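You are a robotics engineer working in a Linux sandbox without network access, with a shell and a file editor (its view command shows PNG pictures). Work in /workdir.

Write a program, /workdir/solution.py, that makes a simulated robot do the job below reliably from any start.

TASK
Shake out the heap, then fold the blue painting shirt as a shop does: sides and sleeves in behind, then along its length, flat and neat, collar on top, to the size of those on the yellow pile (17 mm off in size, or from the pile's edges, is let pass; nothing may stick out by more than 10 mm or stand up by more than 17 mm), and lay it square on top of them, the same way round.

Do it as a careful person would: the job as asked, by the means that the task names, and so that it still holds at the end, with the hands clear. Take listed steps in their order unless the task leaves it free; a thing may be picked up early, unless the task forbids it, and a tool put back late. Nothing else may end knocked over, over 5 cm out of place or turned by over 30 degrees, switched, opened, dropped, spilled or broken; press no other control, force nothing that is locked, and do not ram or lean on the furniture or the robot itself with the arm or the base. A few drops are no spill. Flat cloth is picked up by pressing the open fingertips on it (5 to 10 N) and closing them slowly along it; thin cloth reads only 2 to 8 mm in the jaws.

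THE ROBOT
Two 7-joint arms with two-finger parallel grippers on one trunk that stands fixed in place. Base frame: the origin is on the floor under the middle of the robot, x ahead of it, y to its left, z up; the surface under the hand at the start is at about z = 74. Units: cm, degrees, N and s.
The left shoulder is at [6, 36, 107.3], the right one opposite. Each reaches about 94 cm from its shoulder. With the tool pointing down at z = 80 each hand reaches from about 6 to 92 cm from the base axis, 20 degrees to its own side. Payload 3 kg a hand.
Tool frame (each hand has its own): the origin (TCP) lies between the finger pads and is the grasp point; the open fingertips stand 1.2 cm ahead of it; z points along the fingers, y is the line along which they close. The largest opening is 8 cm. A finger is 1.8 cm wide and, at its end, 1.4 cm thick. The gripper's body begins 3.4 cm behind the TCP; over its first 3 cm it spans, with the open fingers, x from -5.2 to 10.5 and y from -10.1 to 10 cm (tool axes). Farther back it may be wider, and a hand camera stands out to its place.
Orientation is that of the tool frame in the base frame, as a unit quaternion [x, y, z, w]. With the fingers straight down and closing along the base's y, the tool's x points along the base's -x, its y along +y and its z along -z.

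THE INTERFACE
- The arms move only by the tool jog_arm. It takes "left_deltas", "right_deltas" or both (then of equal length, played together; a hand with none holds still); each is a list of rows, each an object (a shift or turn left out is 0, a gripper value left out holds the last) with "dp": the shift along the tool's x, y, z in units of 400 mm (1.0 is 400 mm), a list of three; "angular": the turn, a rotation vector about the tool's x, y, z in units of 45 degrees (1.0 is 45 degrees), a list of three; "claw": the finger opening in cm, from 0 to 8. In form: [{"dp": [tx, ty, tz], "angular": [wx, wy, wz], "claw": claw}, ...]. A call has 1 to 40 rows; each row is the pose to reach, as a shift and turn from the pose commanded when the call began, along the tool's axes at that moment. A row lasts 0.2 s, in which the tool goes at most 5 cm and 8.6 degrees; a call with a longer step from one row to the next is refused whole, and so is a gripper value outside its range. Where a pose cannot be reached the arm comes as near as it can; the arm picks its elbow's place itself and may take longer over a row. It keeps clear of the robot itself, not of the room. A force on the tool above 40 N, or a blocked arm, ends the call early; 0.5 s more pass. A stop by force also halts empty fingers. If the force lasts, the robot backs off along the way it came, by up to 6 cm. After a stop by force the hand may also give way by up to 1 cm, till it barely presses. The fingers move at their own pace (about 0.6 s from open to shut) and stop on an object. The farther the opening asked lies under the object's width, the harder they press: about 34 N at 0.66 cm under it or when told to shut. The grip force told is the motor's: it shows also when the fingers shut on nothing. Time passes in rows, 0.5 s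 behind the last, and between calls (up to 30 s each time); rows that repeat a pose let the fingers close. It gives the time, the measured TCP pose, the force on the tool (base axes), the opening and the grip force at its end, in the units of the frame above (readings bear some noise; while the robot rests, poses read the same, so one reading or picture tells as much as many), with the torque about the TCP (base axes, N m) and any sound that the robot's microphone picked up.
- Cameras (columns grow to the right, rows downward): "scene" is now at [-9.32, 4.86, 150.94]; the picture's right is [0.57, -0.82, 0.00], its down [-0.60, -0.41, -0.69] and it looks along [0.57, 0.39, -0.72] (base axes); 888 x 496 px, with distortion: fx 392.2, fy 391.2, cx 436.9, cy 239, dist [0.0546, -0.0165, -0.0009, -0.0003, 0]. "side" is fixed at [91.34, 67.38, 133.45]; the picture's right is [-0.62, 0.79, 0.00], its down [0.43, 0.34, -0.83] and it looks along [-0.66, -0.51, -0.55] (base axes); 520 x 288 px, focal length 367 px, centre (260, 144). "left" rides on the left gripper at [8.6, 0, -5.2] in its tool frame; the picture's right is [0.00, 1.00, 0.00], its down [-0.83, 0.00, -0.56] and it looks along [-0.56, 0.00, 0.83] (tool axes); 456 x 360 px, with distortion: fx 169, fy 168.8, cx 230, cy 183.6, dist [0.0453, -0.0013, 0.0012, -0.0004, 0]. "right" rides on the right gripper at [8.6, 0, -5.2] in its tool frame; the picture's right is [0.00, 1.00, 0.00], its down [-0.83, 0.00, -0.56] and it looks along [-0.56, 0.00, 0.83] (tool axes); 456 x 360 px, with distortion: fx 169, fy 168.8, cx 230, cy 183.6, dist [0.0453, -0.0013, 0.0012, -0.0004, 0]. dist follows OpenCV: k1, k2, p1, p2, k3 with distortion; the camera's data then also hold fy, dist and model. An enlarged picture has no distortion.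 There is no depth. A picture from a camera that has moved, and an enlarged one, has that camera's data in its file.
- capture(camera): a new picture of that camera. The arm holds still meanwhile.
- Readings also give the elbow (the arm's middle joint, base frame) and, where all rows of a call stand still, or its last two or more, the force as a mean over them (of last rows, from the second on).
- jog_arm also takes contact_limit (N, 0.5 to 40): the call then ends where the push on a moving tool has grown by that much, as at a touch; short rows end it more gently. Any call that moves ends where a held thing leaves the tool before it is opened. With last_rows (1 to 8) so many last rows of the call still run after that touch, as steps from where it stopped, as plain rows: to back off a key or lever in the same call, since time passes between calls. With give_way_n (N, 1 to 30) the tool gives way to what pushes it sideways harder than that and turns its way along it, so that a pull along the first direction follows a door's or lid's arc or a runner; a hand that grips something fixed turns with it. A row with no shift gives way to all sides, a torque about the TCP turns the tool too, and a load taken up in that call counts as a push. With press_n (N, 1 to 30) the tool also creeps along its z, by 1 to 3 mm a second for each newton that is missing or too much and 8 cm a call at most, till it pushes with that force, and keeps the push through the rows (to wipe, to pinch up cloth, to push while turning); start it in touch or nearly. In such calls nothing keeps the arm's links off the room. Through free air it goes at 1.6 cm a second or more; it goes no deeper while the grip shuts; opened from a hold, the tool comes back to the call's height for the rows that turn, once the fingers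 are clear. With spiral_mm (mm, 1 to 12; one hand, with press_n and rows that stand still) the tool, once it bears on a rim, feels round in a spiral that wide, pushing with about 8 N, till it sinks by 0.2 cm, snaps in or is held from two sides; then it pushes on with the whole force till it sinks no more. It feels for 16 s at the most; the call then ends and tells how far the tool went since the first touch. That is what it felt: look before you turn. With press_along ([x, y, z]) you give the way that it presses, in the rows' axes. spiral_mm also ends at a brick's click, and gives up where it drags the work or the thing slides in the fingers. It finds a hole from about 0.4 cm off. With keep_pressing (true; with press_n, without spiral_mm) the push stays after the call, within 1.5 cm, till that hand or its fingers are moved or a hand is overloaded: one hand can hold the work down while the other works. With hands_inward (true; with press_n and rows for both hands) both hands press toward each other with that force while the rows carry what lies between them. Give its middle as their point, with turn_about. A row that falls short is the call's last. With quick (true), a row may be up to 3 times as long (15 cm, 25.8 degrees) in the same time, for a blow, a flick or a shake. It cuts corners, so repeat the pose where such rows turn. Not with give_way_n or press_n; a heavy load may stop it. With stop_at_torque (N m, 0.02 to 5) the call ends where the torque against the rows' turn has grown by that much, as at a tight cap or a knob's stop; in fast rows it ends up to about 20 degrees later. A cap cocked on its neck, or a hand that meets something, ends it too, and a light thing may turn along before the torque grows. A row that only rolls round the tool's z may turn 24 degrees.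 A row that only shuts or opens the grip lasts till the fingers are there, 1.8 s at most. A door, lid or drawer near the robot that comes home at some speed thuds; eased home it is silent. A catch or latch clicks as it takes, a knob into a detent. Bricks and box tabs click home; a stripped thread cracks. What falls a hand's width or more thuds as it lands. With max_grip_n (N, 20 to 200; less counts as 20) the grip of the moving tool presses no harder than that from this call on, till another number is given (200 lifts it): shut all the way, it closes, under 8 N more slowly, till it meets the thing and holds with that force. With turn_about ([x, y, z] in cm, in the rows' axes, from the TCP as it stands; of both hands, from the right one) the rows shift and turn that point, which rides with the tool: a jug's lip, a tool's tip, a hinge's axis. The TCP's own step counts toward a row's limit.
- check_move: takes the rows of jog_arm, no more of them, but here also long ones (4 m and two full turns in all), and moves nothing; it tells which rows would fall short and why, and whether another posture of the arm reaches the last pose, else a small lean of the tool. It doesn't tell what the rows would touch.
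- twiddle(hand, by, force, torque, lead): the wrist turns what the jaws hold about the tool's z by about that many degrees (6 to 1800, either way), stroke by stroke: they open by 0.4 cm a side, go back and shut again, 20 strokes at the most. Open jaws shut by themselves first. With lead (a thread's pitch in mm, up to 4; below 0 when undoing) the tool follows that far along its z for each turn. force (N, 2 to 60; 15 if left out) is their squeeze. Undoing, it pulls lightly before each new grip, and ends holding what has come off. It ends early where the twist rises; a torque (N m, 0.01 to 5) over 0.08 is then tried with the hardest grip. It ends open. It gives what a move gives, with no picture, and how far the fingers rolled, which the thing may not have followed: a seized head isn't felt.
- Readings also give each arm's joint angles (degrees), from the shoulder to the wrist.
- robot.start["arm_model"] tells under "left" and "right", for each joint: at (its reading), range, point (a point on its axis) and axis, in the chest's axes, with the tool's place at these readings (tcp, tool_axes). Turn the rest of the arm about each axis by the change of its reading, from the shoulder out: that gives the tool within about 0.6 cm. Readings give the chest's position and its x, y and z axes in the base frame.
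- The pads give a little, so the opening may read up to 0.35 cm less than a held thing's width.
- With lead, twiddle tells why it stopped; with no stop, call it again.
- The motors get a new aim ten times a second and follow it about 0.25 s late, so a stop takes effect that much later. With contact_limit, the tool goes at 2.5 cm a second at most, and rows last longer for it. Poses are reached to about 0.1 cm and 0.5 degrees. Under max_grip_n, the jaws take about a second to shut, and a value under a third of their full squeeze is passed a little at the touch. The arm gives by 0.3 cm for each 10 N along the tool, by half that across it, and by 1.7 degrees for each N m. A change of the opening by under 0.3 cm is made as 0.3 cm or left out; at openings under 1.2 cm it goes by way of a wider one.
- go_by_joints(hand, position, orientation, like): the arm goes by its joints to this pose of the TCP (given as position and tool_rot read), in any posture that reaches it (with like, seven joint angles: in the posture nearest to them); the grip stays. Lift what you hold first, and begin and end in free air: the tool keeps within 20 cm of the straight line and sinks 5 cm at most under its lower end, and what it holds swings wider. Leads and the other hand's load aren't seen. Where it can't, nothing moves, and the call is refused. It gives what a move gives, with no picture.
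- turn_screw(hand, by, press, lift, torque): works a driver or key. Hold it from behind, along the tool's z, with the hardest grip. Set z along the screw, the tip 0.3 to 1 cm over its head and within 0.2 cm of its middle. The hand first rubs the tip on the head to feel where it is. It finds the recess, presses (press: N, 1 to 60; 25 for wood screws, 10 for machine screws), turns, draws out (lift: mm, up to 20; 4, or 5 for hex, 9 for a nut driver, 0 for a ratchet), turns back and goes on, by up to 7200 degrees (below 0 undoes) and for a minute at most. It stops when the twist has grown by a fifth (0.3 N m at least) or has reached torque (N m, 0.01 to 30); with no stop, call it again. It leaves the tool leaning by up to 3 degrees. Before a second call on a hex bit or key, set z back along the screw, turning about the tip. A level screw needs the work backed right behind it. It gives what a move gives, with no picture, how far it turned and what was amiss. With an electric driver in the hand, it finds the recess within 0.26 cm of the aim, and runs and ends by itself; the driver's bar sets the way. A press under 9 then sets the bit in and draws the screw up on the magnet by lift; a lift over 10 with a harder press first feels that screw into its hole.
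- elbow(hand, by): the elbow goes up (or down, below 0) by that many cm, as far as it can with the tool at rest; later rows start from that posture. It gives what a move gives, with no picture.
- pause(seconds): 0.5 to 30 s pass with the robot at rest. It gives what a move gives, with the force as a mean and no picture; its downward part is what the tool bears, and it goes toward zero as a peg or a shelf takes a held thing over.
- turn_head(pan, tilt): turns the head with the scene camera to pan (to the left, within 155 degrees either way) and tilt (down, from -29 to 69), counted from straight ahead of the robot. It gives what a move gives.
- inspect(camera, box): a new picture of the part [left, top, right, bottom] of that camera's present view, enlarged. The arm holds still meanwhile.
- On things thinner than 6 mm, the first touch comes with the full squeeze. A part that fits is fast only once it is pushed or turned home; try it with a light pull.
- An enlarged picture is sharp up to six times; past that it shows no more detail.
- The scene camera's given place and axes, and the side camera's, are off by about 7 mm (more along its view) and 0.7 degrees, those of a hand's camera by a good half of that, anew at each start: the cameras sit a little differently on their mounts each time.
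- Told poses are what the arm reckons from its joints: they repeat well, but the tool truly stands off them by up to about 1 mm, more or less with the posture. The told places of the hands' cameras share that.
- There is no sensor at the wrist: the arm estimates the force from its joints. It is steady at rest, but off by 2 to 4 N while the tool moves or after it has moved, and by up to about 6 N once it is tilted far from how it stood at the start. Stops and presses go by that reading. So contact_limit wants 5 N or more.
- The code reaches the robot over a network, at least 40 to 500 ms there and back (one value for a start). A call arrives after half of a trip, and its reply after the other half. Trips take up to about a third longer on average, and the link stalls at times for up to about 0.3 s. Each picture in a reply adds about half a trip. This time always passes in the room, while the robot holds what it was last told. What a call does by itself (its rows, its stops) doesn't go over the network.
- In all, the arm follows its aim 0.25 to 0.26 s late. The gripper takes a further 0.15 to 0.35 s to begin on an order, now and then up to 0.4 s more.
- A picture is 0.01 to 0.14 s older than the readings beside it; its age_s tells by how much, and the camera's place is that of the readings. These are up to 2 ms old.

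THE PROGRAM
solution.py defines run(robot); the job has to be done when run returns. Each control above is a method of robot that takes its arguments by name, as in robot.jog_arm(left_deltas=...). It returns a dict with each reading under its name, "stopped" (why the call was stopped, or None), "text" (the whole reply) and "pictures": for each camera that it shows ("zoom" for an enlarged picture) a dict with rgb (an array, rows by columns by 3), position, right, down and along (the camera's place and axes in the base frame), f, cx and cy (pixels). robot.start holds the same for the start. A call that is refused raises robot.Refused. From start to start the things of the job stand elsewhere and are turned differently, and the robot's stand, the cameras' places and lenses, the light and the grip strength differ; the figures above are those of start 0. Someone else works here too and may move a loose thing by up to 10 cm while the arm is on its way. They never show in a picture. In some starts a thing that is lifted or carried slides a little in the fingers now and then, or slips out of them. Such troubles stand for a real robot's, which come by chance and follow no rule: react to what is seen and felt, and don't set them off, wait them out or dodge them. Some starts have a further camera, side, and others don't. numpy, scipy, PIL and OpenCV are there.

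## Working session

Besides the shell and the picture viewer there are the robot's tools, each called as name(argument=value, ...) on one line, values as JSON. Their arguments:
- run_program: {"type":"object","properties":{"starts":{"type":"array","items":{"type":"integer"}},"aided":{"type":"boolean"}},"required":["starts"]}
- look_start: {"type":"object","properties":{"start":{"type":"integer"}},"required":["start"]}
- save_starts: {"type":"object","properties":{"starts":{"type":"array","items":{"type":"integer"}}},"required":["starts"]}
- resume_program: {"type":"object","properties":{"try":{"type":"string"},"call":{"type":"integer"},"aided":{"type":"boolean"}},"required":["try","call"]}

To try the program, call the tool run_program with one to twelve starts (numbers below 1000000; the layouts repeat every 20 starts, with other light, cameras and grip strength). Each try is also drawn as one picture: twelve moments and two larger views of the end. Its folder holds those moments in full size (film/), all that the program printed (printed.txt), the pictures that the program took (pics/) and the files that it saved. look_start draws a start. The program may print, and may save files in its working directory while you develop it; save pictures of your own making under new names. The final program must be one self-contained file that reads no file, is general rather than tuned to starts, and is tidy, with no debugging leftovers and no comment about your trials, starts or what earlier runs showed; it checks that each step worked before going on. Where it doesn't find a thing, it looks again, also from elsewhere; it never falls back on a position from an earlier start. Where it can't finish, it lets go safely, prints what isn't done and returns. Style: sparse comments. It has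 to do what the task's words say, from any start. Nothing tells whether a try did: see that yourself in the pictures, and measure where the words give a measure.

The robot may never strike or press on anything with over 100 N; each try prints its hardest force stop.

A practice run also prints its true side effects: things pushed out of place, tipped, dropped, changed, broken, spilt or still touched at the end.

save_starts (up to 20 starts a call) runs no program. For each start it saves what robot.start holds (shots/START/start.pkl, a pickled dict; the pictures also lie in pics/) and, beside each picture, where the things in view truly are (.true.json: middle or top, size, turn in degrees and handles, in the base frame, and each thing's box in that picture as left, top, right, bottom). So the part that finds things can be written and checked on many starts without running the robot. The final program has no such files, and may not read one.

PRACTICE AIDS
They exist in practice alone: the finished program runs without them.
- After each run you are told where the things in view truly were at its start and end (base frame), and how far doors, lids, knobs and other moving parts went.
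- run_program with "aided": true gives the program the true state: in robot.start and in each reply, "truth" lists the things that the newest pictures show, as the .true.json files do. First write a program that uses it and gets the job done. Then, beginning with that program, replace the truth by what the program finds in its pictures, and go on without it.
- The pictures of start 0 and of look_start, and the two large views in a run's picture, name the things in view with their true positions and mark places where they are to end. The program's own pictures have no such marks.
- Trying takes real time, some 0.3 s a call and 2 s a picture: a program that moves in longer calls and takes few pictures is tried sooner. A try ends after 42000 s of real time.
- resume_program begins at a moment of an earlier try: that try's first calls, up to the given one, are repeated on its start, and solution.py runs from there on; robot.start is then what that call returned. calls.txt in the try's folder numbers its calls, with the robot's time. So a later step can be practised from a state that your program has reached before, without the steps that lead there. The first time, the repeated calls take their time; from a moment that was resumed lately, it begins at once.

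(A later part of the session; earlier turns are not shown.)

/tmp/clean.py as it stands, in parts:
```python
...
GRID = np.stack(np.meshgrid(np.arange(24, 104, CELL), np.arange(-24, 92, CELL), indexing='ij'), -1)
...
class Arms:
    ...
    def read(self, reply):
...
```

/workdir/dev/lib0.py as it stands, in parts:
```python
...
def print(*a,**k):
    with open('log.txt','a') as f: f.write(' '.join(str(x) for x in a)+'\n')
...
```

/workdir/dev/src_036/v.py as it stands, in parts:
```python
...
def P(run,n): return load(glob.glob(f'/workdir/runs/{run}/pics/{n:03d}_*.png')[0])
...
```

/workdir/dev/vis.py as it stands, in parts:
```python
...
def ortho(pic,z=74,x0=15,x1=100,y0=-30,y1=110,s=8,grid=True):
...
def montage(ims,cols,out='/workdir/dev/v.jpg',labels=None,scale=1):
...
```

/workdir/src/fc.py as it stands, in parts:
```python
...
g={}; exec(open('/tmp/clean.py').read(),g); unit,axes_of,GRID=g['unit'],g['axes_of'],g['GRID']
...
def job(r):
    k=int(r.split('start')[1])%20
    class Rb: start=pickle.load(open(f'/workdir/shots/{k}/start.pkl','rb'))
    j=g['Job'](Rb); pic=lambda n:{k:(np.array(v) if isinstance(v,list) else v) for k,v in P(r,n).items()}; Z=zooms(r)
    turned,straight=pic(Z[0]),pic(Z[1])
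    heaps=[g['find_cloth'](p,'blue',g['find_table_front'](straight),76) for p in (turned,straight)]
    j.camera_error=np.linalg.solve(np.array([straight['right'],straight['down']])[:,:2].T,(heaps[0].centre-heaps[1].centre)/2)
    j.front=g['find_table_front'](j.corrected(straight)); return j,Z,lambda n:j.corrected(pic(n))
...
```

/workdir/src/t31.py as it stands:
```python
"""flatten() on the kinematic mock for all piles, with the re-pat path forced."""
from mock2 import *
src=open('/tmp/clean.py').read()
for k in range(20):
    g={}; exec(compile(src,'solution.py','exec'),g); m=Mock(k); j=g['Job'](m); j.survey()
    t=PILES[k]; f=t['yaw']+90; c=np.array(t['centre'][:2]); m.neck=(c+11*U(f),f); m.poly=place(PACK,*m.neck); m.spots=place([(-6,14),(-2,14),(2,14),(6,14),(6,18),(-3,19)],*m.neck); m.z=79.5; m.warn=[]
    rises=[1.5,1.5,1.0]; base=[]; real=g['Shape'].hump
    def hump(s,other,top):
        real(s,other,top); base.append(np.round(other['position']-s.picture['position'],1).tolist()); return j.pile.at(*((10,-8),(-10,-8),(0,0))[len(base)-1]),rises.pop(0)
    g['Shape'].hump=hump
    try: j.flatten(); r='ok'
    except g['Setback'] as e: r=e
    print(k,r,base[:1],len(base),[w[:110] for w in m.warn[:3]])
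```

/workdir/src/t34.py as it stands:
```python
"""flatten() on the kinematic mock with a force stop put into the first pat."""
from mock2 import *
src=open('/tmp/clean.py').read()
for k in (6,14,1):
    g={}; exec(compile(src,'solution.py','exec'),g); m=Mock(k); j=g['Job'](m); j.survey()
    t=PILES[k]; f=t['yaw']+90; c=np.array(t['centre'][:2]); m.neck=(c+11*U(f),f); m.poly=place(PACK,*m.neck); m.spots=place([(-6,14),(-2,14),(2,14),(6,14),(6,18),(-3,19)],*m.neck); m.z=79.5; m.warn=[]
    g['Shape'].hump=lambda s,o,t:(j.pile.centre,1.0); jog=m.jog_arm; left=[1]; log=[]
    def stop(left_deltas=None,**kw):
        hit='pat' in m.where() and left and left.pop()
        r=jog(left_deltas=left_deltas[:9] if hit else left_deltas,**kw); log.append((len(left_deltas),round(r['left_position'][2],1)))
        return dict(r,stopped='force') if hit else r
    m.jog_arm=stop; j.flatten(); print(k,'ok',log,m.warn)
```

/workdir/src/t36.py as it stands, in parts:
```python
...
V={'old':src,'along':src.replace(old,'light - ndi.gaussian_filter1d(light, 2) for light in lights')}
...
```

```bash
cd /workdir; grep -n -i "refus" runs/038_start154/calls.txt; awk '{printf "%s:%s:%s ", $1,$2,$4}' runs/038_start154/calls.txt | tr ' ' '\n' | sed -n '1,128p' | tr '\n' ' '; echo; cd src; python3 - <<'EOF'
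from v import *
ims=[];lab=[]
for r in ('038_start154','038_start149'):
    for n in [int(f[:3]) for f in sorted(os.listdir(f'/workdir/runs/{r}/pics')) if f.endswith('zoom.png')][3:]:
        p=P(r,n)
        if p['position'][2]>113: ims.append(ortho(p,74.3,32,86,8,76,s=4,grid=False)); lab.append(f'{r[-3:]} p{n}')
montage(ims,7,labels=lab)
EOF
```

```text
1:1.3:turn_head 2:6.3:jog_arm 3:8.1:jog_arm 4:8.4:inspect 5:13.3:jog_arm 6:15.6:jog_arm 7:15.8:inspect 8:17.1:capture 9:21.1:jog_arm 10:21.4:inspect 11:23.6:jog_arm 12:28.9:jog_arm 13:33.5:jog_arm 14:33.9:inspect 15:34.9:check_move 16:39.6:jog_arm 17:41.6:jog_arm 18:54.8:jog_arm 19:60.6:jog_arm 20:65.2:jog_arm 21:67.5:jog_arm 22:70.6:jog_arm 23:71.0:inspect 24:72.1:check_move 25:77.6:jog_arm 26:79.2:jog_arm 27:87.4:jog_arm 28:93.2:jog_arm 29:97.1:jog_arm 30:102.1:jog_arm 31:104.3:jog_arm 32:107.5:jog_arm 33:107.8:inspect 34:108.8:check_move 35:113.6:jog_arm 36:121.1:jog_arm 37:126.1:jog_arm 38:127.1:jog_arm 39:129.6:jog_arm 40:135.2:jog_arm 41:138.3:jog_arm 42:142.8:jog_arm 43:143.1:inspect 44:144.1:check_move 45:149.1:jog_arm 46:157.9:jog_arm 47:163.0:jog_arm 48:167.2:jog_arm 49:172.1:jog_arm 50:174.7:jog_arm 51:178.5:jog_arm 52:178.7:inspect 53:179.7:check_move 54:184.9:jog_arm 55:196.5:jog_arm 56:202.4:jog_arm 57:203.8:jog_arm 58:207.0:jog_arm 59:211.9:jog_arm 60:214.2:jog_arm 61:218.6:jog_arm 62:218.9:inspect 63:219.8:check_move 64:226.1:jog_arm 65:239.1:jog_arm 66:244.9:jog_arm 67:248.3:jog_arm 68:250.6:jog_arm 69:256.3:jog_arm 70:258.2:jog_arm 71:262.8:jog_arm 72:265.9:go_by_joints 73:266.2:inspect 74:268.0:check_move 75:272.9:jog_arm 76:281.0:jog_arm 77:285.3:jog_arm 78:287.7:jog_arm 79:294.1:jog_arm 80:296.6:jog_arm 81:301.2:jog_arm 82:301.6:inspect 83:302.7:check_move 84:307.2:jog_arm 85:314.8:jog_arm 86:316.4:jog_arm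 87:318.8:jog_arm 88:323.0:jog_arm 89:323.3:inspect 90:325.1:jog_arm 91:325.4:inspect 92:326.5:check_move 93:331.4:jog_arm 94:334.8:jog_arm 95:340.0:jog_arm 96:342.3:jog_arm 97:345.7:jog_arm 98:345.9:inspect 99:346.9:check_move 100:352.1:jog_arm 101:355.0:jog_arm 102:359.2:jog_arm 103:361.4:jog_arm 104:365.4:jog_arm 105:365.8:inspect 106:368.9:jog_arm 107:369.1:inspect 108:370.1:check_move 109:375.1:jog_arm 110:383.1:jog_arm 111:388.9:jog_arm 112:393.5:jog_arm 113:399.5:jog_arm 114:402.1:jog_arm 115:407.0:jog_arm 116:407.4:inspect 117:411.5:jog_arm 118:411.8:inspect 119:412.4:capture 120:415.6:jog_arm 121:415.9:inspect 122:417.0:check_move 123:421.8:jog_arm 124:425.6:jog_arm 125:435.0:jog_arm 126:441.0:jog_arm 127:443.7:jog_arm 128:447.9:jog_arm 
```

View /workdir/dev/v.jpg

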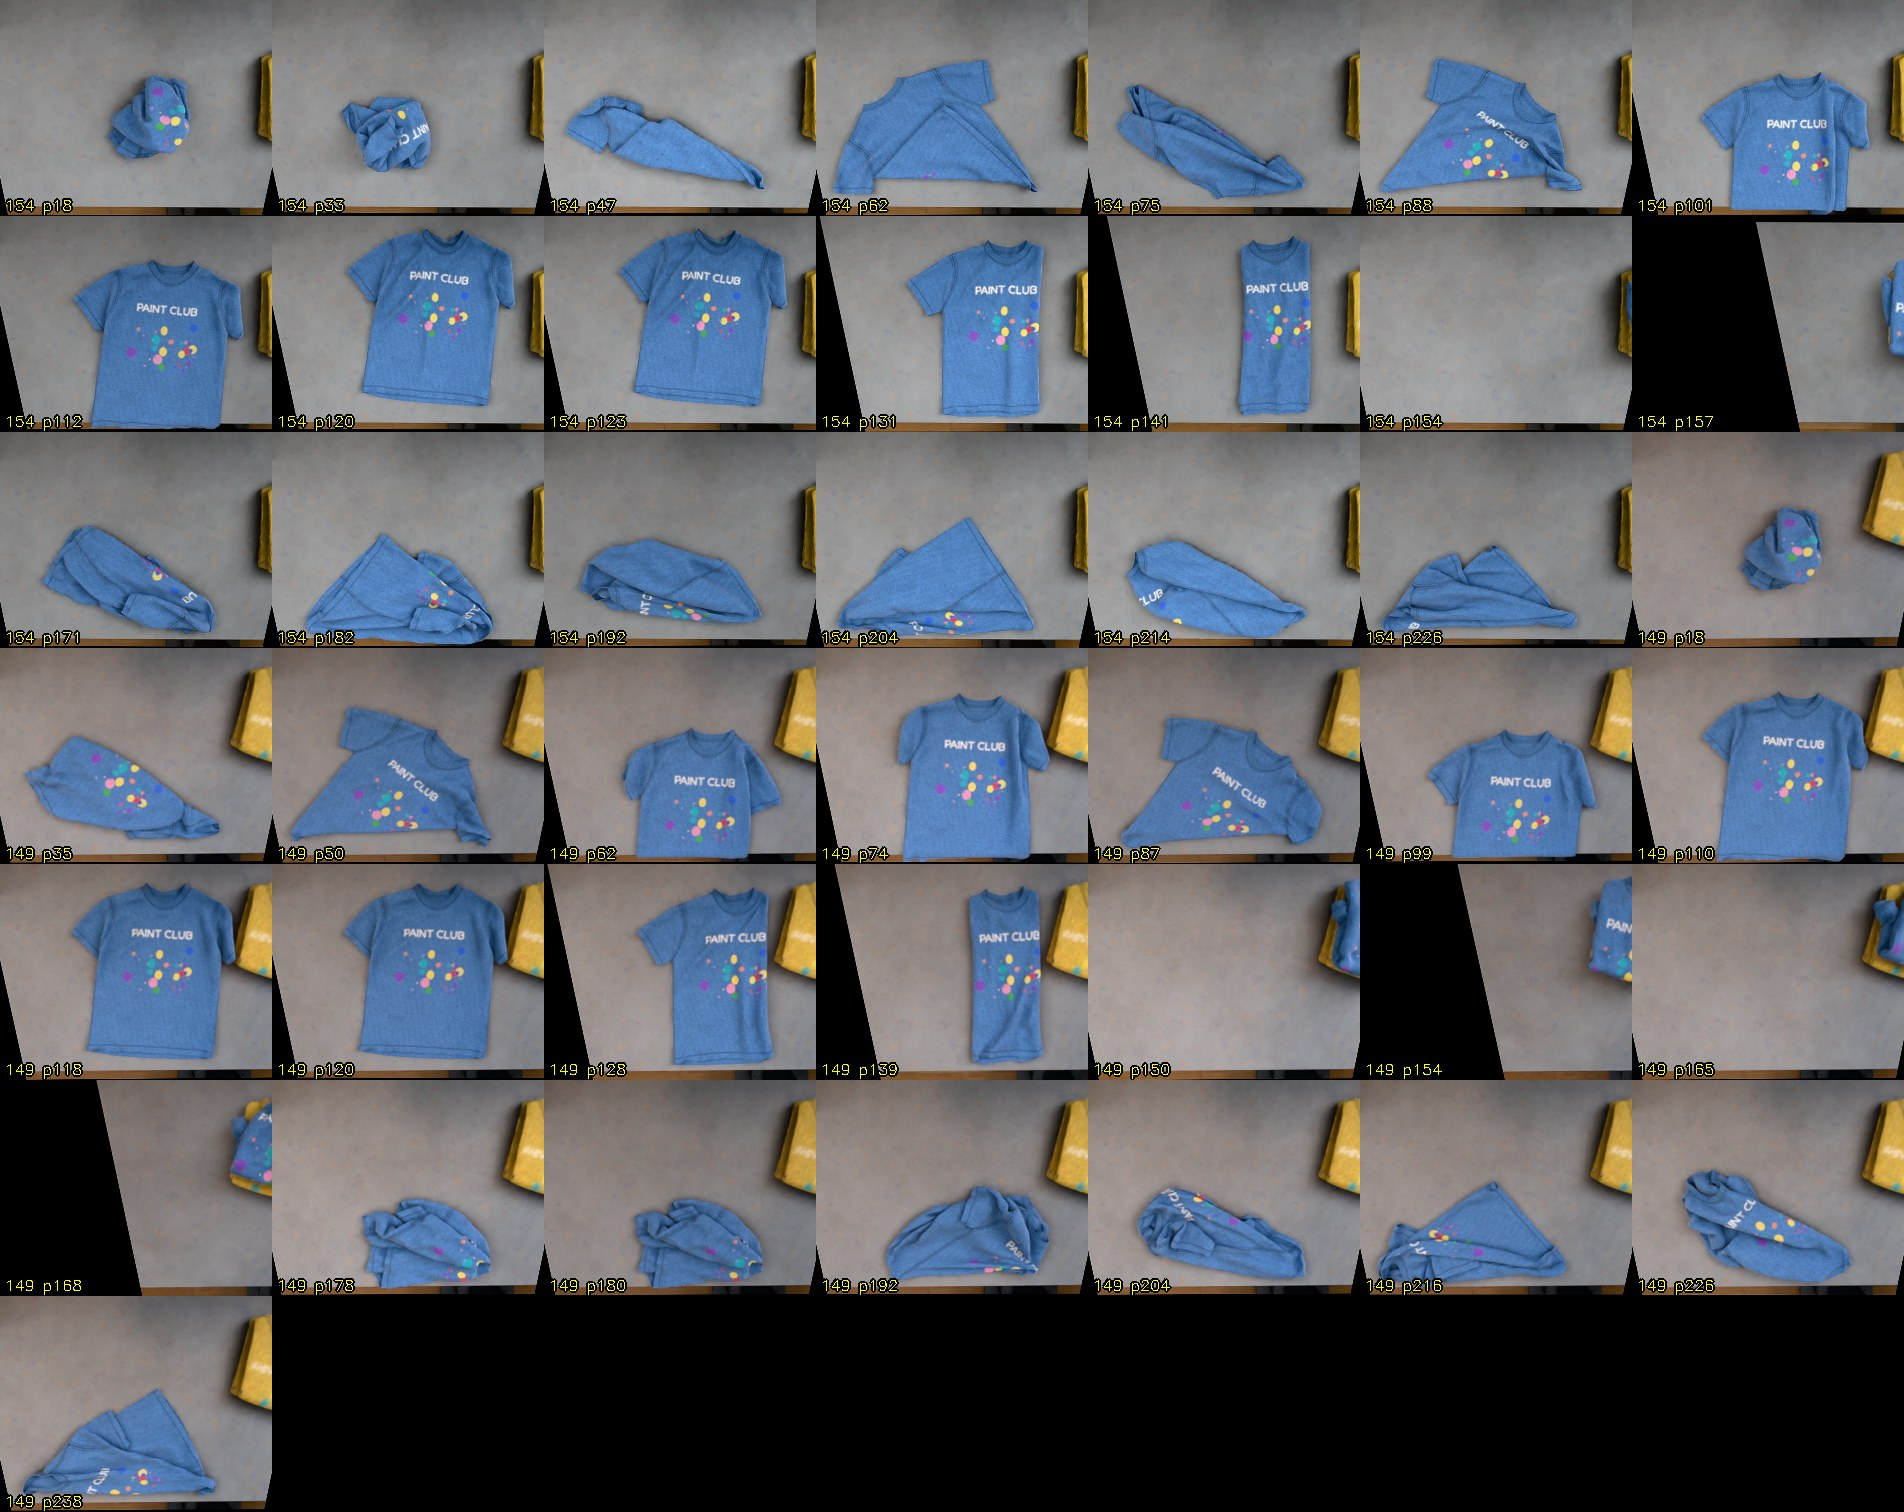

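```bash
cd /workdir/src; grep -n "def hump" -A48 b_vision.py; cat t36.py; nproc
```

```text
131:    def hump(self, other, base):
132-        """The highest place and how far it stands above the rest, from the weave as another picture shows it."""
133-        box = ndi.find_objects(self.mask.astype(int))[0]
134-        levels, matches = base + np.arange(-0.5, 7, 0.1), []
135-        for level in levels:
136-            lights = (from_above(picture, level, GRID[box])[0].mean(-1) for picture in (self.picture, other))
137-            a, b = (light - ndi.gaussian_filter(light, 2) for light in lights)
138-            ab, aa, bb = (ndi.gaussian_filter(term, 3.2) for term in (a * b, a * a, b * b))
139-            matches.append(ab / np.sqrt(aa * bb + 1e-12))
140-        inner, fit = ndi.binary_erosion(self.mask[box], iterations=5), np.max(matches, 0)
141-        sure = inner & (fit >= min(0.6, np.median(fit[inner])))
142-        heights = ndi.median_filter(levels[np.argmax(matches, 0)] * sure, 5)[sure]
143-        return GRID[box][sure][heights == heights.max()][0], heights.max() - np.median(heights)
144-
145-    def side(self, facing):
146-        """The straight side that faces about this way: a point on it and the way it truly faces."""
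147-        for _ in range(2):
148-            out = unit(facing)
149-            points = self.outline[(self.normal @ out > 0.92) & ((self.outline - self.centre) @ out > 0)]
150-            if len(points) < 20:
151-                raise Setback('the cloth has no straight side')
152-            line = cv2.fitLine(points.astype(np.float32), cv2.DIST_HUBER, 0.2, 0.01, 0.01).ravel()
153-            facing = near(heading(line) + 90, facing, 180)
154-        return line[2:].astype(float), facing
155-
156-
157-class Collar:
158-    """Two points of an outline taken as the corners of the collar, with the shoulders beside them."""
159-
160-    def __init__(self, shape, first, last):
161-        self.picture = shape.picture
162-        line = np.roll(shape.outline, -first, 0)
163-        count = (last - first) % len(line)
164-        a, b = line[0], line[count]
165-        width = norm(b - a)
166-        self.middle, self.facing = (a + b) / 2, heading(b - a) - 90
167-        up, across = unit(self.facing), unit(self.facing + 90)
168-        depth = (a - line[:count + 1]) @ up
169-        bow = np.sin(np.linspace(0, np.pi, count + 1)) ** 0.7
170-        dip = depth @ bow / (bow @ bow)
171-        self.back = self.middle - up * dip
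172-        self.misfit = ((width - 9.6) / 1.1) ** 2 + ((dip - 1.3) / 0.5) ** 2 + np.mean((depth - dip * bow) ** 2) / 0.03
173-        behind = self.middle - np.array([[4, 0], [8, 0], [8, 5], [8, -5], [12, 0]]) @ [up, across]
174-        self.misfit += 10 * (~shape.covers(behind)).sum()
175-        self.width, self.shoulders = width, []
176-        for flank, out in ((line[:-45:-1], -across), (line[count:count + 44], across)):
177-            end = 14
178-            while end < 34 and self.bulge(flank[5:end + 3]) < 0.6:
179-                end += 1
"""Old and new height measure on all saved pairs."""
from fc import *
src=open('/tmp/clean.py').read()
old='light - ndi.gaussian_filter(light, 2) for light in lights'; assert old in src
V={'old':src,'along':src.replace(old,'light - ndi.gaussian_filter1d(light, 2) for light in lights')}
V['along+med']=V['along'].replace("* sure, 5)[sure]","* sure, 7)[sure]")
G={}
for k,s in V.items(): G[k]={}; exec(s,G[k])
for r in sys.argv[1:]:
    j,Z,pic=job(r); n0=prev=None
    for n in Z:
        p=pic(n)
        if p['position'][2]>113: continue
        y=g['find_cloth'](p,'yellow',j.front,76.05,300)
        if y:
            if not y.cut_off: n0=n
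            continue
        if prev and 5<abs(p['position'][1]-pic(prev)['position'][1])<12 and n-prev<5 and pic(prev)['f']<300:
            pl=g['Pile'](g['find_cloth'](pic(n0),'yellow',j.front,76.05),78.05); s=''
            for k,h in G.items():
                out=[h['find_cloth'](pic(prev),'blue',j.front,top+1.5).hump(p,top) for top in (77.75,78.15)]
                s+=' | %s %.1f %.1f %s'%(k,out[0][1],out[1][1],pl.local(out[1][0]).round().astype(int))
            print(r[-7:],n,s,flush=True); prev=None; continue
        prev=n
2
```

```bash
cd /workdir/src; python3 - <<'E'
s=open('t36.py').read()
s=s.replace("""V['along+med']=V['along'].replace("* sure, 5)[sure]","* sure, 7)[sure]")""","""del V['old']
for n in (7,9): V['e%d'%n]=V['along'].replace("self.mask[box], iterations=5","self.mask[box], iterations=%d"%n)""")
open('t37.py','w').write(s)
E
grep -n "^CELL\|^STEP\|^GRID" *.py | head; cat fc.py | head -30; ls -d /workdir/*/03[78]* /workdir/03[78]* 2>/dev/null | head -40
```

```text
a_head.py:31:CELL = 0.2
a_head.py:32:GRID = np.stack(np.meshgrid(np.arange(24, 104, CELL), np.arange(-24, 92, CELL), indexing='ij'), -1)
"""End states of clean runs: python3 fc.py runs..."""
from v import *
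import pickle,re,json
g={}; exec(open('/tmp/clean.py').read(),g); unit,axes_of,GRID=g['unit'],g['axes_of'],g['GRID']
def zooms(r): return sorted(int(f[:3]) for f in os.listdir(f'/workdir/runs/{r}/pics') if f.endswith('zoom.png'))
def job(r):
    k=int(r.split('start')[1])%20
    class Rb: start=pickle.load(open(f'/workdir/shots/{k}/start.pkl','rb'))
    j=g['Job'](Rb); pic=lambda n:{k:(np.array(v) if isinstance(v,list) else v) for k,v in P(r,n).items()}; Z=zooms(r)
    turned,straight=pic(Z[0]),pic(Z[1])
    heaps=[g['find_cloth'](p,'blue',g['find_table_front'](straight),76) for p in (turned,straight)]
    j.camera_error=np.linalg.solve(np.array([straight['right'],straight['down']])[:,:2].T,(heaps[0].centre-heaps[1].centre)/2)
    j.front=g['find_table_front'](j.corrected(straight)); return j,Z,lambda n:j.corrected(pic(n))
def packet(r,j,pic,np_,n,s=14):
    p=g['Pile'](g['find_cloth'](pic(np_),'yellow',j.front,76.05),78.05); k=22.9/p.length
    f=g['find_cloth'](pic(n),'blue',j.front,79.55); ax=axes_of(p.facing); loc=(f.outline-p.centre)@ax.T*k
    pts=(GRID[ndi.binary_opening(f.plain)]-p.centre)@ax.T
    b=np.array([loc.max(0),-loc.min(0)])-(11.45,9.45)
    box=(p.centre[0]-16,p.centre[0]+16,p.centre[1]-16,p.centre[1]+16); im=ortho(pic(n),79.55,*box,s=s,grid=False)
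    C=np.array([p.at(a*11.45/k,c*9.45/k) for a,c in((1,1),(1,-1),(-1,-1),(-1,1))])
    cv2.polylines(im,[np.c_[(box[3]-C[:,1])*s,(box[1]-C[:,0])*s].astype(np.int32)],True,(255,0,255))
    try: turn=(f.side(p.facing-90)[1]+f.side(p.facing+90)[1])/2-p.facing
    except Exception: turn=np.nan
    print(r,n,'size %.1f x %.1f'%tuple(np.ptp(loc,axis=0)),'beyond collar %.1f fold %.1f left %.1f right %.1f'%(b[0,0],b[1,0],b[0,1],b[1,1]),'step %.1f turn %.1f'%(g['largest_step'](pts),turn),'| pile %.1f x %.1f'%(p.length,p.width))
    return im
if __name__=='__main__':
    ims=[];lab=[]
    for r in sys.argv[1:]:
        j,Z,pic=job(r); ims.append(packet(r,j,pic,Z[-4],Z[-1])); lab.append(r)
    montage(ims,4,labels=lab)
/workdir/keep/037_start116
/workdir/keep/037_start117
/workdir/keep/037_start118
/workdir/keep/037_start119
/workdir/keep/037_start120
/workdir/keep/037_start121
/workdir/keep/037_start122
/workdir/keep/037_start123
/workdir/keep/037_start126
/workdir/keep/037_start133
/workdir/keep/037_start134
/workdir/keep/037_start135
/workdir/keep/038_start137
/workdir/keep/038_start140
/workdir/keep/038_start145
/workdir/keep/038_start146
/workdir/keep/038_start148
/workdir/keep/038_start149
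/workdir/keep/038_start150
/workdir/keep/038_start151
/workdir/keep/038_start152
/workdir/keep/038_start154
/workdir/runs/037_start116
/workdir/runs/037_start117
/workdir/runs/037_start118
/workdir/runs/037_start119
/workdir/runs/037_start120
/workdir/runs/037_start121
/workdir/runs/037_start122
/workdir/runs/037_start123
/workdir/runs/037_start126
/workdir/runs/037_start133
/workdir/runs/037_start134
/workdir/runs/037_start135
/workdir/runs/038_start137
/workdir/runs/038_start140
/workdir/runs/038_start145
/workdir/runs/038_start146
/workdir/runs/038_start148
/workdir/runs/038_start149
```

```bash
cd /workdir/src; export OMP_NUM_THREADS=1; (timeout 200 python3 t37.py 038_start151 037_start116 037_start135 038_start140 038_start145 037_start118 037_start119 037_start121 037_start122 > /tmp/a.txt 2>&1 &  timeout 200 python3 t37.py 037_start126 037_start134 037_start117 038_start146 038_start148 038_start150 038_start152 037_start123 037_start133 > /tmp/b.txt 2>&1; wait); cat /tmp/a.txt /tmp/b.txt
```

```text
tart151 123  | along 2.2 2.2 [-4 -8] | e7 2.2 2.2 [-4 -8] | e9 2.0 2.0 [-4 -7]
tart151 129  | along 2.3 2.3 [-3 -8] | e7 2.0 2.0 [-3 -8] | e9 1.9 1.9 [-3 -7]
tart151 134  | along 2.2 2.2 [-4 -8] | e7 2.2 2.1 [-4 -8] | e9 2.1 1.9 [-4 -7]
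tart151 251  | along 0.7 0.7 [-9  6] | e7 0.7 0.7 [-9  6] | e9 0.7 0.7 [-9  6]
tart116 121  | along 0.7 0.7 [ 1 -4] | e7 0.7 0.6 [ 1 -4] | e9 0.6 0.6 [ 1 -4]
tart116 126  | along 0.6 0.6 [-2  6] | e7 0.6 0.6 [-2  6] | e9 0.6 0.6 [-2  6]
tart116 132  | along 0.8 0.7 [ 1 -3] | e7 0.7 0.7 [ 1 -3] | e9 0.7 0.7 [ 1 -3]
tart135 133  | along 1.3 1.2 [-7  7] | e7 1.2 1.2 [-7  7] | e9 1.0 0.8 [-8  6]
tart140 123  | along 0.9 0.9 [1 1] | e7 0.9 0.9 [1 1] | e9 0.9 0.9 [1 1]
tart145 123  | along 0.7 0.7 [-4 -1] | e7 0.7 0.7 [-4 -1] | e9 0.7 0.7 [-4 -1]
tart118 121  | along 0.8 0.8 [1 2] | e7 0.7 0.7 [1 2] | e9 0.7 0.7 [1 2]
tart119 119  | along 0.9 0.9 [ 2 -3] | e7 0.9 0.9 [ 2 -3] | e9 0.9 0.9 [ 2 -3]
tart121 118  | along 0.7 0.7 [2 4] | e7 0.7 0.7 [2 4] | e9 0.7 0.7 [2 4]
tart122 143  | along 0.8 0.8 [-3  0] | e7 0.8 0.8 [-3  0] | e9 0.8 0.8 [-3  0]
tart134 296  | along 0.7 0.7 [ 2 -2] | e7 0.7 0.7 [ 2 -2] | e9 0.7 0.7 [ 2 -2]
tart117 314  | along 0.7 0.7 [-2  1] | e7 0.7 0.7 [-2  1] | e9 0.7 0.7 [ 2 -6]
tart146 124  | along 0.8 0.8 [-5  6] | e7 0.8 0.8 [-5  6] | e9 0.7 0.7 [-6  6]
tart146 130  | along 0.7 0.7 [-6  6] | e7 0.6 0.6 [-6  6] | e9 0.6 0.6 [-6  6]
tart148 121  | along 0.9 0.9 [-5  7] | e7 0.9 0.9 [-5  7] | e9 0.9 0.9 [-5  7]
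tart150 118  | along 1.0 1.0 [ 2 -4] | e7 1.0 1.0 [ 2 -4] | e9 0.9 0.9 [ 2 -4]
tart152 124  | along 0.7 0.7 [2 0] | e7 0.7 0.7 [2 0] | e9 0.7 0.7 [2 0]
tart123 121  | along 0.9 0.8 [-2 -1] | e7 0.8 0.8 [-2 -1] | e9 0.8 0.8 [-2 -1]
tart133 154  | along 0.7 0.7 [-10  -3] | e7 0.7 0.7 [-10  -3] | e9 0.7 0.7 [-10  -3]
```

```bash
cd /workdir/src; cat > t38.py <<'E'
from fc import *
import scipy.ndimage as ndi
r='038_start151'; j,Z,pic=job(r)
print([n for n in Z if 110<n<140], [f for f in sorted(os.listdir(f'/workdir/runs/{r}/pics')) if f.endswith('png') and 112<int(f[:3])<140])
n=123; prev=Z[Z.index(n)-1]
sh=g['find_cloth'](pic(prev),'blue',j.front,79.5); box=ndi.find_objects(sh.mask.astype(int))[0]
levels=78+np.arange(-0.5,7,0.1); M=[]
for l in levels:
    a,b=[g['from_above'](p,l,GRID[box])[0].mean(-1) for p in (pic(prev),pic(n))]
    a,b=[x-ndi.gaussian_filter1d(x,2) for x in (a,b)]
    ab,aa,bb=[ndi.gaussian_filter(t,3.2) for t in (a*b,a*a,b*b)]; M.append(ab/np.sqrt(aa*bb+1e-12))
H=levels[np.argmax(M,0)]; F=np.max(M,0); med=np.median(H[sh.mask[box]])
col=cv2.applyColorMap(np.clip((H-med+1)/4*255,0,255).astype(np.uint8),cv2.COLORMAP_JET); col[~sh.mask[box]]=0
fit=np.dstack([np.clip(F*255,0,255).astype(np.uint8)]*3)
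def big(x): return cv2.resize(np.ascontiguousarray(x[::-1,::-1]),(480,480),interpolation=cv2.INTER_NEAREST)
c=sh.centre; bx=(c[0]-15,c[0]+15,c[1]-15,c[1]+15)
ims=[cv2.resize(ortho(pic(k),79.5,*bx,s=16,grid=False),(480,480))[...,::-1] for k in (prev,n)]
cv2.imwrite('/tmp/h151.png',np.vstack([np.hstack(ims),np.hstack([big(col),big(fit)])]))
E
timeout 100 python3 t38.py; ls /workdir/runs/038_start151/film; grep -n "" /workdir/runs/038_start151/printed.txt | head -20; sed -n 115,136p /workdir/runs/038_start151/calls.txt | cut -c1-120
```

```text
[115, 120, 123, 127, 129, 132, 134, 137] ['115_zoom.png', '120_zoom.png', '123_zoom.png', '127_zoom.png', '129_zoom.png', '132_zoom.png', '134_zoom.png', '137_zoom.png', '138_left.png']
00_0s.png
01_29s.png
02_56s.png
03_91s.png
04_123s.png
05_165s.png
06_216s.png
07_279s.png
08_363s.png
09_482s.png
10_603s.png
11_711s.png
1:Trying again, as the folded shirt does not lie flat.
2:The folded shirt lies on the pile.
115 376.2 s jog_arm
116 382.0 s jog_arm
117 384.3 s jog_arm
118 388.1 s jog_arm
119 388.4 s inspect
120 389.5 s check_move
121 394.9 s jog_arm
122 403.3 s jog_arm
123 407.6 s jog_arm
124 410.9 s jog_arm
125 413.3 s jog_arm
126 418.9 s jog_arm
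127 421.9 s jog_arm
128 426.4 s jog_arm
129 426.7 s inspect
130 428.3 s check_move
131 432.2 s jog_arm
132 440.7 s jog_arm
133 446.1 s jog_arm
134 450.2 s jog_arm
135 456.0 s jog_arm
136 458.5 s jog_arm
```

View /tmp/h151.png

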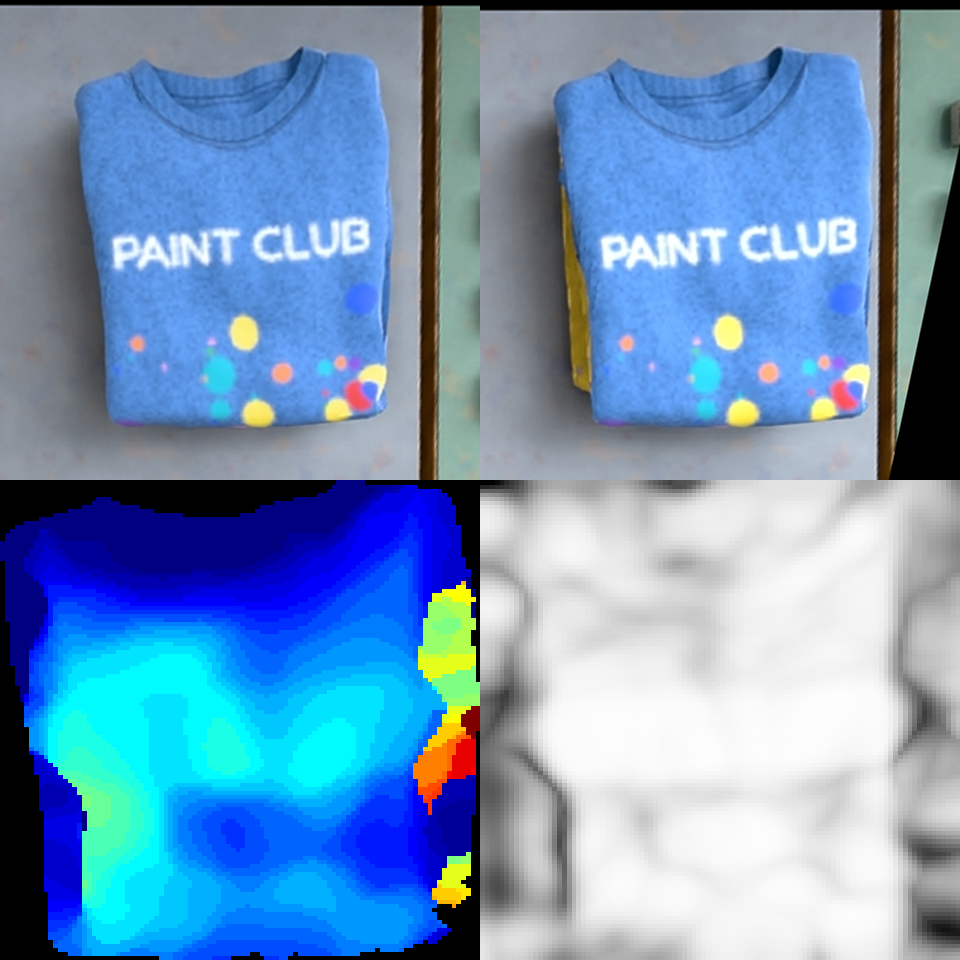

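```bash
cd /workdir/src; export OMP_NUM_THREADS=1; python3 - <<'E'
s=open('t37.py').read()
s=s.replace("""for n in (7,9): V['e%d'%n]=V['along'].replace("self.mask[box], iterations=5","self.mask[box], iterations=%d"%n)""",
"""for n in (2,4): V['clip%d'%n]=src.replace(old,'np.tanh((light - ndi.gaussian_filter1d(light, 2)) / %d) for light in lights'%n)""")
open('t39.py','w').write(s)
E
grep -n "def from_above" -A14 b_vision.py
(timeout 200 python3 t39.py 038_start151 037_start116 037_start135 038_start140 038_start145 037_start118 037_start119 037_start121 037_start122 037_start120 > /tmp/a.txt 2>&1 &  timeout 200 python3 t39.py 037_start126 037_start134 037_start117 038_start146 038_start148 038_start150 038_start152 037_start123 037_start133 > /tmp/b.txt 2>&1; wait); cat /tmp/a.txt /tmp/b.txt
```

```text
17:def from_above(picture, height, grid=GRID):
18-    """Log colours of a level plane, and where the picture shows it."""
19-    pixels = project(picture, np.dstack([grid, np.full(grid.shape[:2], height)]))
20-    seen = ((pixels >= 0) & (pixels <= np.array(picture['rgb'].shape[1::-1]) - 1)).all(-1)
21-    rgb = cv2.GaussianBlur(picture['rgb'], (0, 0), 0.7)
22-    rgb = cv2.remap(rgb, pixels, None, cv2.INTER_LINEAR, borderMode=cv2.BORDER_REPLICATE)
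23-    return np.log(rgb.astype(np.float32) + 8), seen
24-
25-
26-def balanced(colours, where):
27-    """Log colours relative to the grey of the table."""
28-    grey = where & (np.ptp(colours, axis=-1) < 0.3)
29-    return colours - np.median(colours[grey if grey.any() else where], axis=0)
30-
31-
tart151 123  | along 2.2 2.2 [-4 -8] | clip2 2.2 2.2 [-4 -8] | clip4 2.2 2.2 [-4 -8]
tart151 129  | along 2.3 2.3 [-3 -8] | clip2 2.3 2.3 [-3 -8] | clip4 2.3 2.3 [-3 -8]
tart151 134  | along 2.2 2.2 [-4 -8] | clip2 2.2 2.2 [-4 -8] | clip4 2.2 2.2 [-4 -8]
tart151 251  | along 0.7 0.7 [-9  6] | clip2 0.7 0.7 [-9  6] | clip4 0.7 0.7 [-9  6]
tart116 121  | along 0.7 0.7 [ 1 -4] | clip2 0.7 0.7 [ 1 -4] | clip4 0.7 0.7 [ 1 -4]
tart116 126  | along 0.6 0.6 [-2  6] | clip2 0.6 0.6 [-2  6] | clip4 0.6 0.6 [-2  6]
tart116 132  | along 0.8 0.7 [ 1 -3] | clip2 0.8 0.7 [ 1 -3] | clip4 0.8 0.7 [ 1 -3]
tart135 133  | along 1.3 1.2 [-7  7] | clip2 1.3 1.2 [-7  7] | clip4 1.3 1.2 [-7  7]
tart140 123  | along 0.9 0.9 [1 1] | clip2 0.9 0.9 [1 1] | clip4 0.9 0.9 [1 1]
tart145 123  | along 0.7 0.7 [-4 -1] | clip2 0.7 0.7 [-4 -1] | clip4 0.7 0.7 [-4 -1]
tart118 121  | along 0.8 0.8 [1 2] | clip2 0.8 0.8 [1 2] | clip4 0.8 0.8 [1 2]
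tart119 119  | along 0.9 0.9 [ 2 -3] | clip2 0.9 0.9 [ 2 -3] | clip4 0.9 0.9 [ 2 -3]
tart121 118  | along 0.7 0.7 [2 4] | clip2 0.7 0.7 [2 4] | clip4 0.7 0.7 [2 4]
tart122 143  | along 0.8 0.8 [-3  0] | clip2 0.8 0.8 [-3  0] | clip4 0.8 0.8 [-3  0]
tart120 155  | along 0.9 0.9 [ 2 -4] | clip2 0.9 0.9 [ 2 -4] | clip4 0.9 0.9 [ 2 -4]
tart134 296  | along 0.7 0.7 [ 2 -2] | clip2 0.7 0.7 [ 2 -2] | clip4 0.7 0.7 [ 2 -2]
tart117 314  | along 0.7 0.7 [-2  1] | clip2 0.7 0.7 [-2  1] | clip4 0.7 0.7 [-2  1]
tart146 124  | along 0.8 0.8 [-5  6] | clip2 0.8 0.8 [-5  6] | clip4 0.8 0.8 [-5  6]
tart146 130  | along 0.7 0.7 [-6  6] | clip2 0.7 0.7 [-6  6] | clip4 0.7 0.7 [-6  6]
tart148 121  | along 0.9 0.9 [-5  7] | clip2 0.9 0.9 [-5  7] | clip4 0.9 0.9 [-5  7]
tart150 118  | along 1.0 1.0 [ 2 -4] | clip2 1.0 1.0 [ 2 -4] | clip4 1.0 1.0 [ 2 -4]
tart152 124  | along 0.7 0.7 [2 0] | clip2 0.7 0.7 [2 0] | clip4 0.7 0.7 [2 0]
tart123 121  | along 0.9 0.8 [-2 -1] | clip2 0.9 0.8 [-2 -1] | clip4 0.9 0.8 [-2 -1]
tart133 154  | along 0.7 0.7 [-10  -3] | clip2 0.7 0.7 [-10  -3] | clip4 0.7 0.7 [-10  -3]
```

```bash
cd /workdir/src; export OMP_NUM_THREADS=1; sed -i "s/for n in (2,4): V\['clip%d'%n\]/for n in (0.01,0.03): V['clip%g'%n]/; s#2)) / %d) for#2)) / %g) for#" t39.py; grep -n clip t39.py
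(timeout 200 python3 t39.py 038_start151 037_start116 037_start135 038_start140 038_start145 037_start118 037_start119 037_start121 037_start122 037_start120 > /tmp/a.txt 2>&1 &  timeout 200 python3 t39.py 037_start126 037_start134 037_start117 038_start146 038_start148 038_start150 038_start152 037_start123 037_start133 > /tmp/b.txt 2>&1; wait); cat /tmp/a.txt /tmp/b.txt
```

```text
7:for n in (0.01,0.03): V['clip%g'%n]=src.replace(old,'np.tanh((light - ndi.gaussian_filter1d(light, 2)) / %g) for light in lights'%n)
tart151 123  | along 2.2 2.2 [-4 -8] | clip0.01 2.9 2.9 [-4 -8] | clip0.03 2.6 2.6 [-4 -8]
tart151 129  | along 2.3 2.3 [-3 -8] | clip0.01 2.9 2.9 [-4 -8] | clip0.03 2.9 2.9 [-3 -8]
tart151 134  | along 2.2 2.2 [-4 -8] | clip0.01 2.8 2.8 [-3 -8] | clip0.03 2.6 2.5 [-4 -8]
tart151 251  | along 0.7 0.7 [-9  6] | clip0.01 0.7 0.7 [-5  7] | clip0.03 0.8 0.7 [-5  7]
tart116 121  | along 0.7 0.7 [ 1 -4] | clip0.01 0.7 0.7 [-4  7] | clip0.03 0.8 0.8 [-2  7]
tart116 126  | along 0.6 0.6 [-2  6] | clip0.01 0.7 0.7 [-3  7] | clip0.03 0.7 0.7 [-3  7]
tart116 132  | along 0.8 0.7 [ 1 -3] | clip0.01 0.7 0.7 [-2  7] | clip0.03 0.7 0.7 [ 0 -3]
tart135 133  | along 1.3 1.2 [-7  7] | clip0.01 1.1 0.8 [-7  7] | clip0.03 1.2 1.2 [-7  7]
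tart140 123  | along 0.9 0.9 [1 1] | clip0.01 0.9 0.9 [0 1] | clip0.03 0.9 0.9 [0 1]
tart145 123  | along 0.7 0.7 [-4 -1] | clip0.01 4.2 4.2 [ 8 -2] | clip0.03 0.8 0.8 [-5 -1]
tart118 121  | along 0.8 0.8 [1 2] | clip0.01 0.7 0.7 [1 2] | clip0.03 0.7 0.7 [1 2]
tart119 119  | along 0.9 0.9 [ 2 -3] | clip0.01 0.9 0.9 [ 2 -3] | clip0.03 0.9 0.9 [ 2 -3]
tart121 118  | along 0.7 0.7 [2 4] | clip0.01 0.7 0.7 [1 4] | clip0.03 0.7 0.7 [2 4]
tart122 143  | along 0.8 0.8 [-3  0] | clip0.01 0.8 0.8 [-1  0] | clip0.03 0.8 0.8 [-1  0]
tart120 155  | along 0.9 0.9 [ 2 -4] | clip0.01 0.9 0.9 [ 2 -5] | clip0.03 0.9 0.9 [ 2 -5]
tart134 296  | along 0.7 0.7 [ 2 -2] | clip0.01 0.8 0.8 [-3  7] | clip0.03 0.7 0.7 [-3  7]
tart117 314  | along 0.7 0.7 [-2  1] | clip0.01 0.8 0.8 [2 0] | clip0.03 0.7 0.7 [-2  1]
tart146 124  | along 0.8 0.8 [-5  6] | clip0.01 0.8 0.8 [-6  7] | clip0.03 0.8 0.8 [1 7]
tart146 130  | along 0.7 0.7 [-6  6] | clip0.01 0.7 0.7 [-4  6] | clip0.03 0.7 0.7 [-4  6]
tart148 121  | along 0.9 0.9 [-5  7] | clip0.01 1.0 1.0 [-6  7] | clip0.03 0.9 0.9 [-5  7]
tart150 118  | along 1.0 1.0 [ 2 -4] | clip0.01 1.0 1.0 [ 1 -3] | clip0.03 1.0 1.0 [ 1 -3]
tart152 124  | along 0.7 0.7 [2 0] | clip0.01 0.7 0.7 [1 0] | clip0.03 0.7 0.7 [2 0]
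tart123 121  | along 0.9 0.8 [-2 -1] | clip0.01 0.8 0.8 [-2  0] | clip0.03 0.9 0.8 [-2  0]
tart133 154  | along 0.7 0.7 [-10  -3] | clip0.01 0.8 0.8 [-10  -4] | clip0.03 0.7 0.7 [-10  -4]
```

```bash
cd /workdir/src; cp ../solution.py /tmp/before_fix.py
sed -i 's/light - ndi.gaussian_filter(light, 2) for light in lights/light - ndi.gaussian_filter1d(light, 2) for light in lights/' b_vision.py
./build.sh; diff /tmp/before_fix.py ../solution.py; cmp ../solution.py /tmp/clean.py && echo same_as_clean
awk 'length>120' ../solution.py; grep -n "^TIME_" ../solution.py
python3 -c "
import ast;s=open('/workdir/solution.py').read();ast.parse(s);g={};exec(s,g);print('loads',callable(g['run']),len(s.splitlines()))"
grep -n "open(\|pickle\|truth\|imwrite\|np.load\|np.save\|#" ../solution.py | head -20
timeout 90 python3 t31.py | tail -15; timeout 60 python3 t34.py | tail -15
```

```text
203c203
<             a, b = (light - ndi.gaussian_filter(light, 2) for light in lights)
---
>             a, b = (light - ndi.gaussian_filter1d(light, 2) for light in lights)
same_as_clean
17:TIME_LIMIT = 1800
18:TIME_TO_REFOLD = 450
loads True 1134
28:SPREAD = 2.25  # by this much the folded strip widens when it is lifted and laid again
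67:# ---------------------------------------------------------------- seeing
134:    # Printed spots on the rim belong to the cloth.
330:# ---------------------------------------------------------------- moving
490:        # A thick ridge or a row that falls short can end the call before the jaws are shut.
519:# ---------------------------------------------------------------- the job
530:    # ---- room around the hands
567:            # The right hand gets under the left forearm before that comes down.
587:    # ---- looking
670:    # ---- shaking out
677:        # Close to the shoulder an upright hand would be in line with the forearm.
716:        # The long drag unrolls edges that have curled under.
777:    # ---- laying out by the shoulders
848:            # At first the right shoulder lies in pleats, and is clear only next to the collar.
881:    # ---- folding
930:            # The hand that lets go of the shoulder needs more room than the cloth.
1022:            # Drawn nearer, the strip is in reach at the next go.
1070:    # ---- the whole
6 ok [(7, 102.3), (40, 84.8), (2, 89.8), (40, 81.3), (25, 85.3), (7, 102.3), (4, 102.3)] []
14 ok [(7, 102.3), (40, 84.8), (2, 89.8), (40, 81.3), (25, 85.3), (6, 102.3), (4, 102.3)] []
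1 ok [(7, 102.3), (40, 84.8), (2, 89.8), (40, 81.3), (25, 85.3), (6, 102.3), (4, 102.3)] []
```

```bash
cd /workdir/src; grep -n "def flatten" -A32 ../solution.py; for f in /workdir/dev/src_038/*.py; do b=$(basename $f); case $b in [a-z]_*) diff $f $b;; esac; done
```

```text
1057:    def flatten(self):
1058-        """Pats the folded shirt all over, then where it still stands up."""
1059-        self.check_outline(slack=0.8)
1060-        places = PATS
1061-        for limit in (1.25, 1.45, 1.55):
1062-            self.pat(places)
1063-            shirt = self.check_outline()
1064-            hump, rise = shirt.hump(self.look(shirt.picture['position'][:2] + (0, 9), 36), self.pile.top)
1065-            if rise < limit:
1066-                return
1067-            places = np.clip(self.pile.local(hump) + [(-1.5, 0), (1.5, 0)], (-9, -5.5), (9, 5.5))
1068-        raise Setback('the folded shirt does not lie flat')
1069-
1070-    # ---- the whole
1071-
1072-    def put_down(self, held):
1073-        """Lowers what the hands hold on the free part of the table."""
1074-        pose = dict(self.arms.pose)
1075-        way = np.array([52, 27 if 'right' in held else 45]) - pose[held[-1]][:2]
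1076-        aside = {'left': np.array([55., 66, 105, 0, 0, 0, 8]), 'right': PARK}
1077-        free = {hand: key for hand, key in self.withdraw().items() if hand not in held}
1078-        raised = {hand: shifted(pose[hand], up=3) for hand in held}
1079-        self.arms.move({**free, **raised}, {**aside, **raised},
1080-                       *({hand: self.carry(hand, pose[hand][:2] + way * part, TABLE + height, pose[hand][3])
1081-                          for hand in held} for part, height in ((0.4, 48), (1, 44), (1, 8))), exact=False)
1082-
1083-    def let_go(self):
1084-        held = [hand for hand in HANDS if self.arms.holds(hand)]
1085-        if any(self.arms.pose[hand][2] > self.surface(self.arms.pose[hand]) + 6 for hand in held):
1086-            with suppress(Setback):
1087-                self.put_down(held)
1088-        low = [hand for hand, pose in self.arms.pose.items() if pose[6] == 0 or pose[2] < self.surface(pose, 5) + 6]
1089-        with suppress(Setback):
137c137
<             a, b = (light - ndi.gaussian_filter(light, 2) for light in lights)
---
>             a, b = (light - ndi.gaussian_filter1d(light, 2) for light in lights)
```

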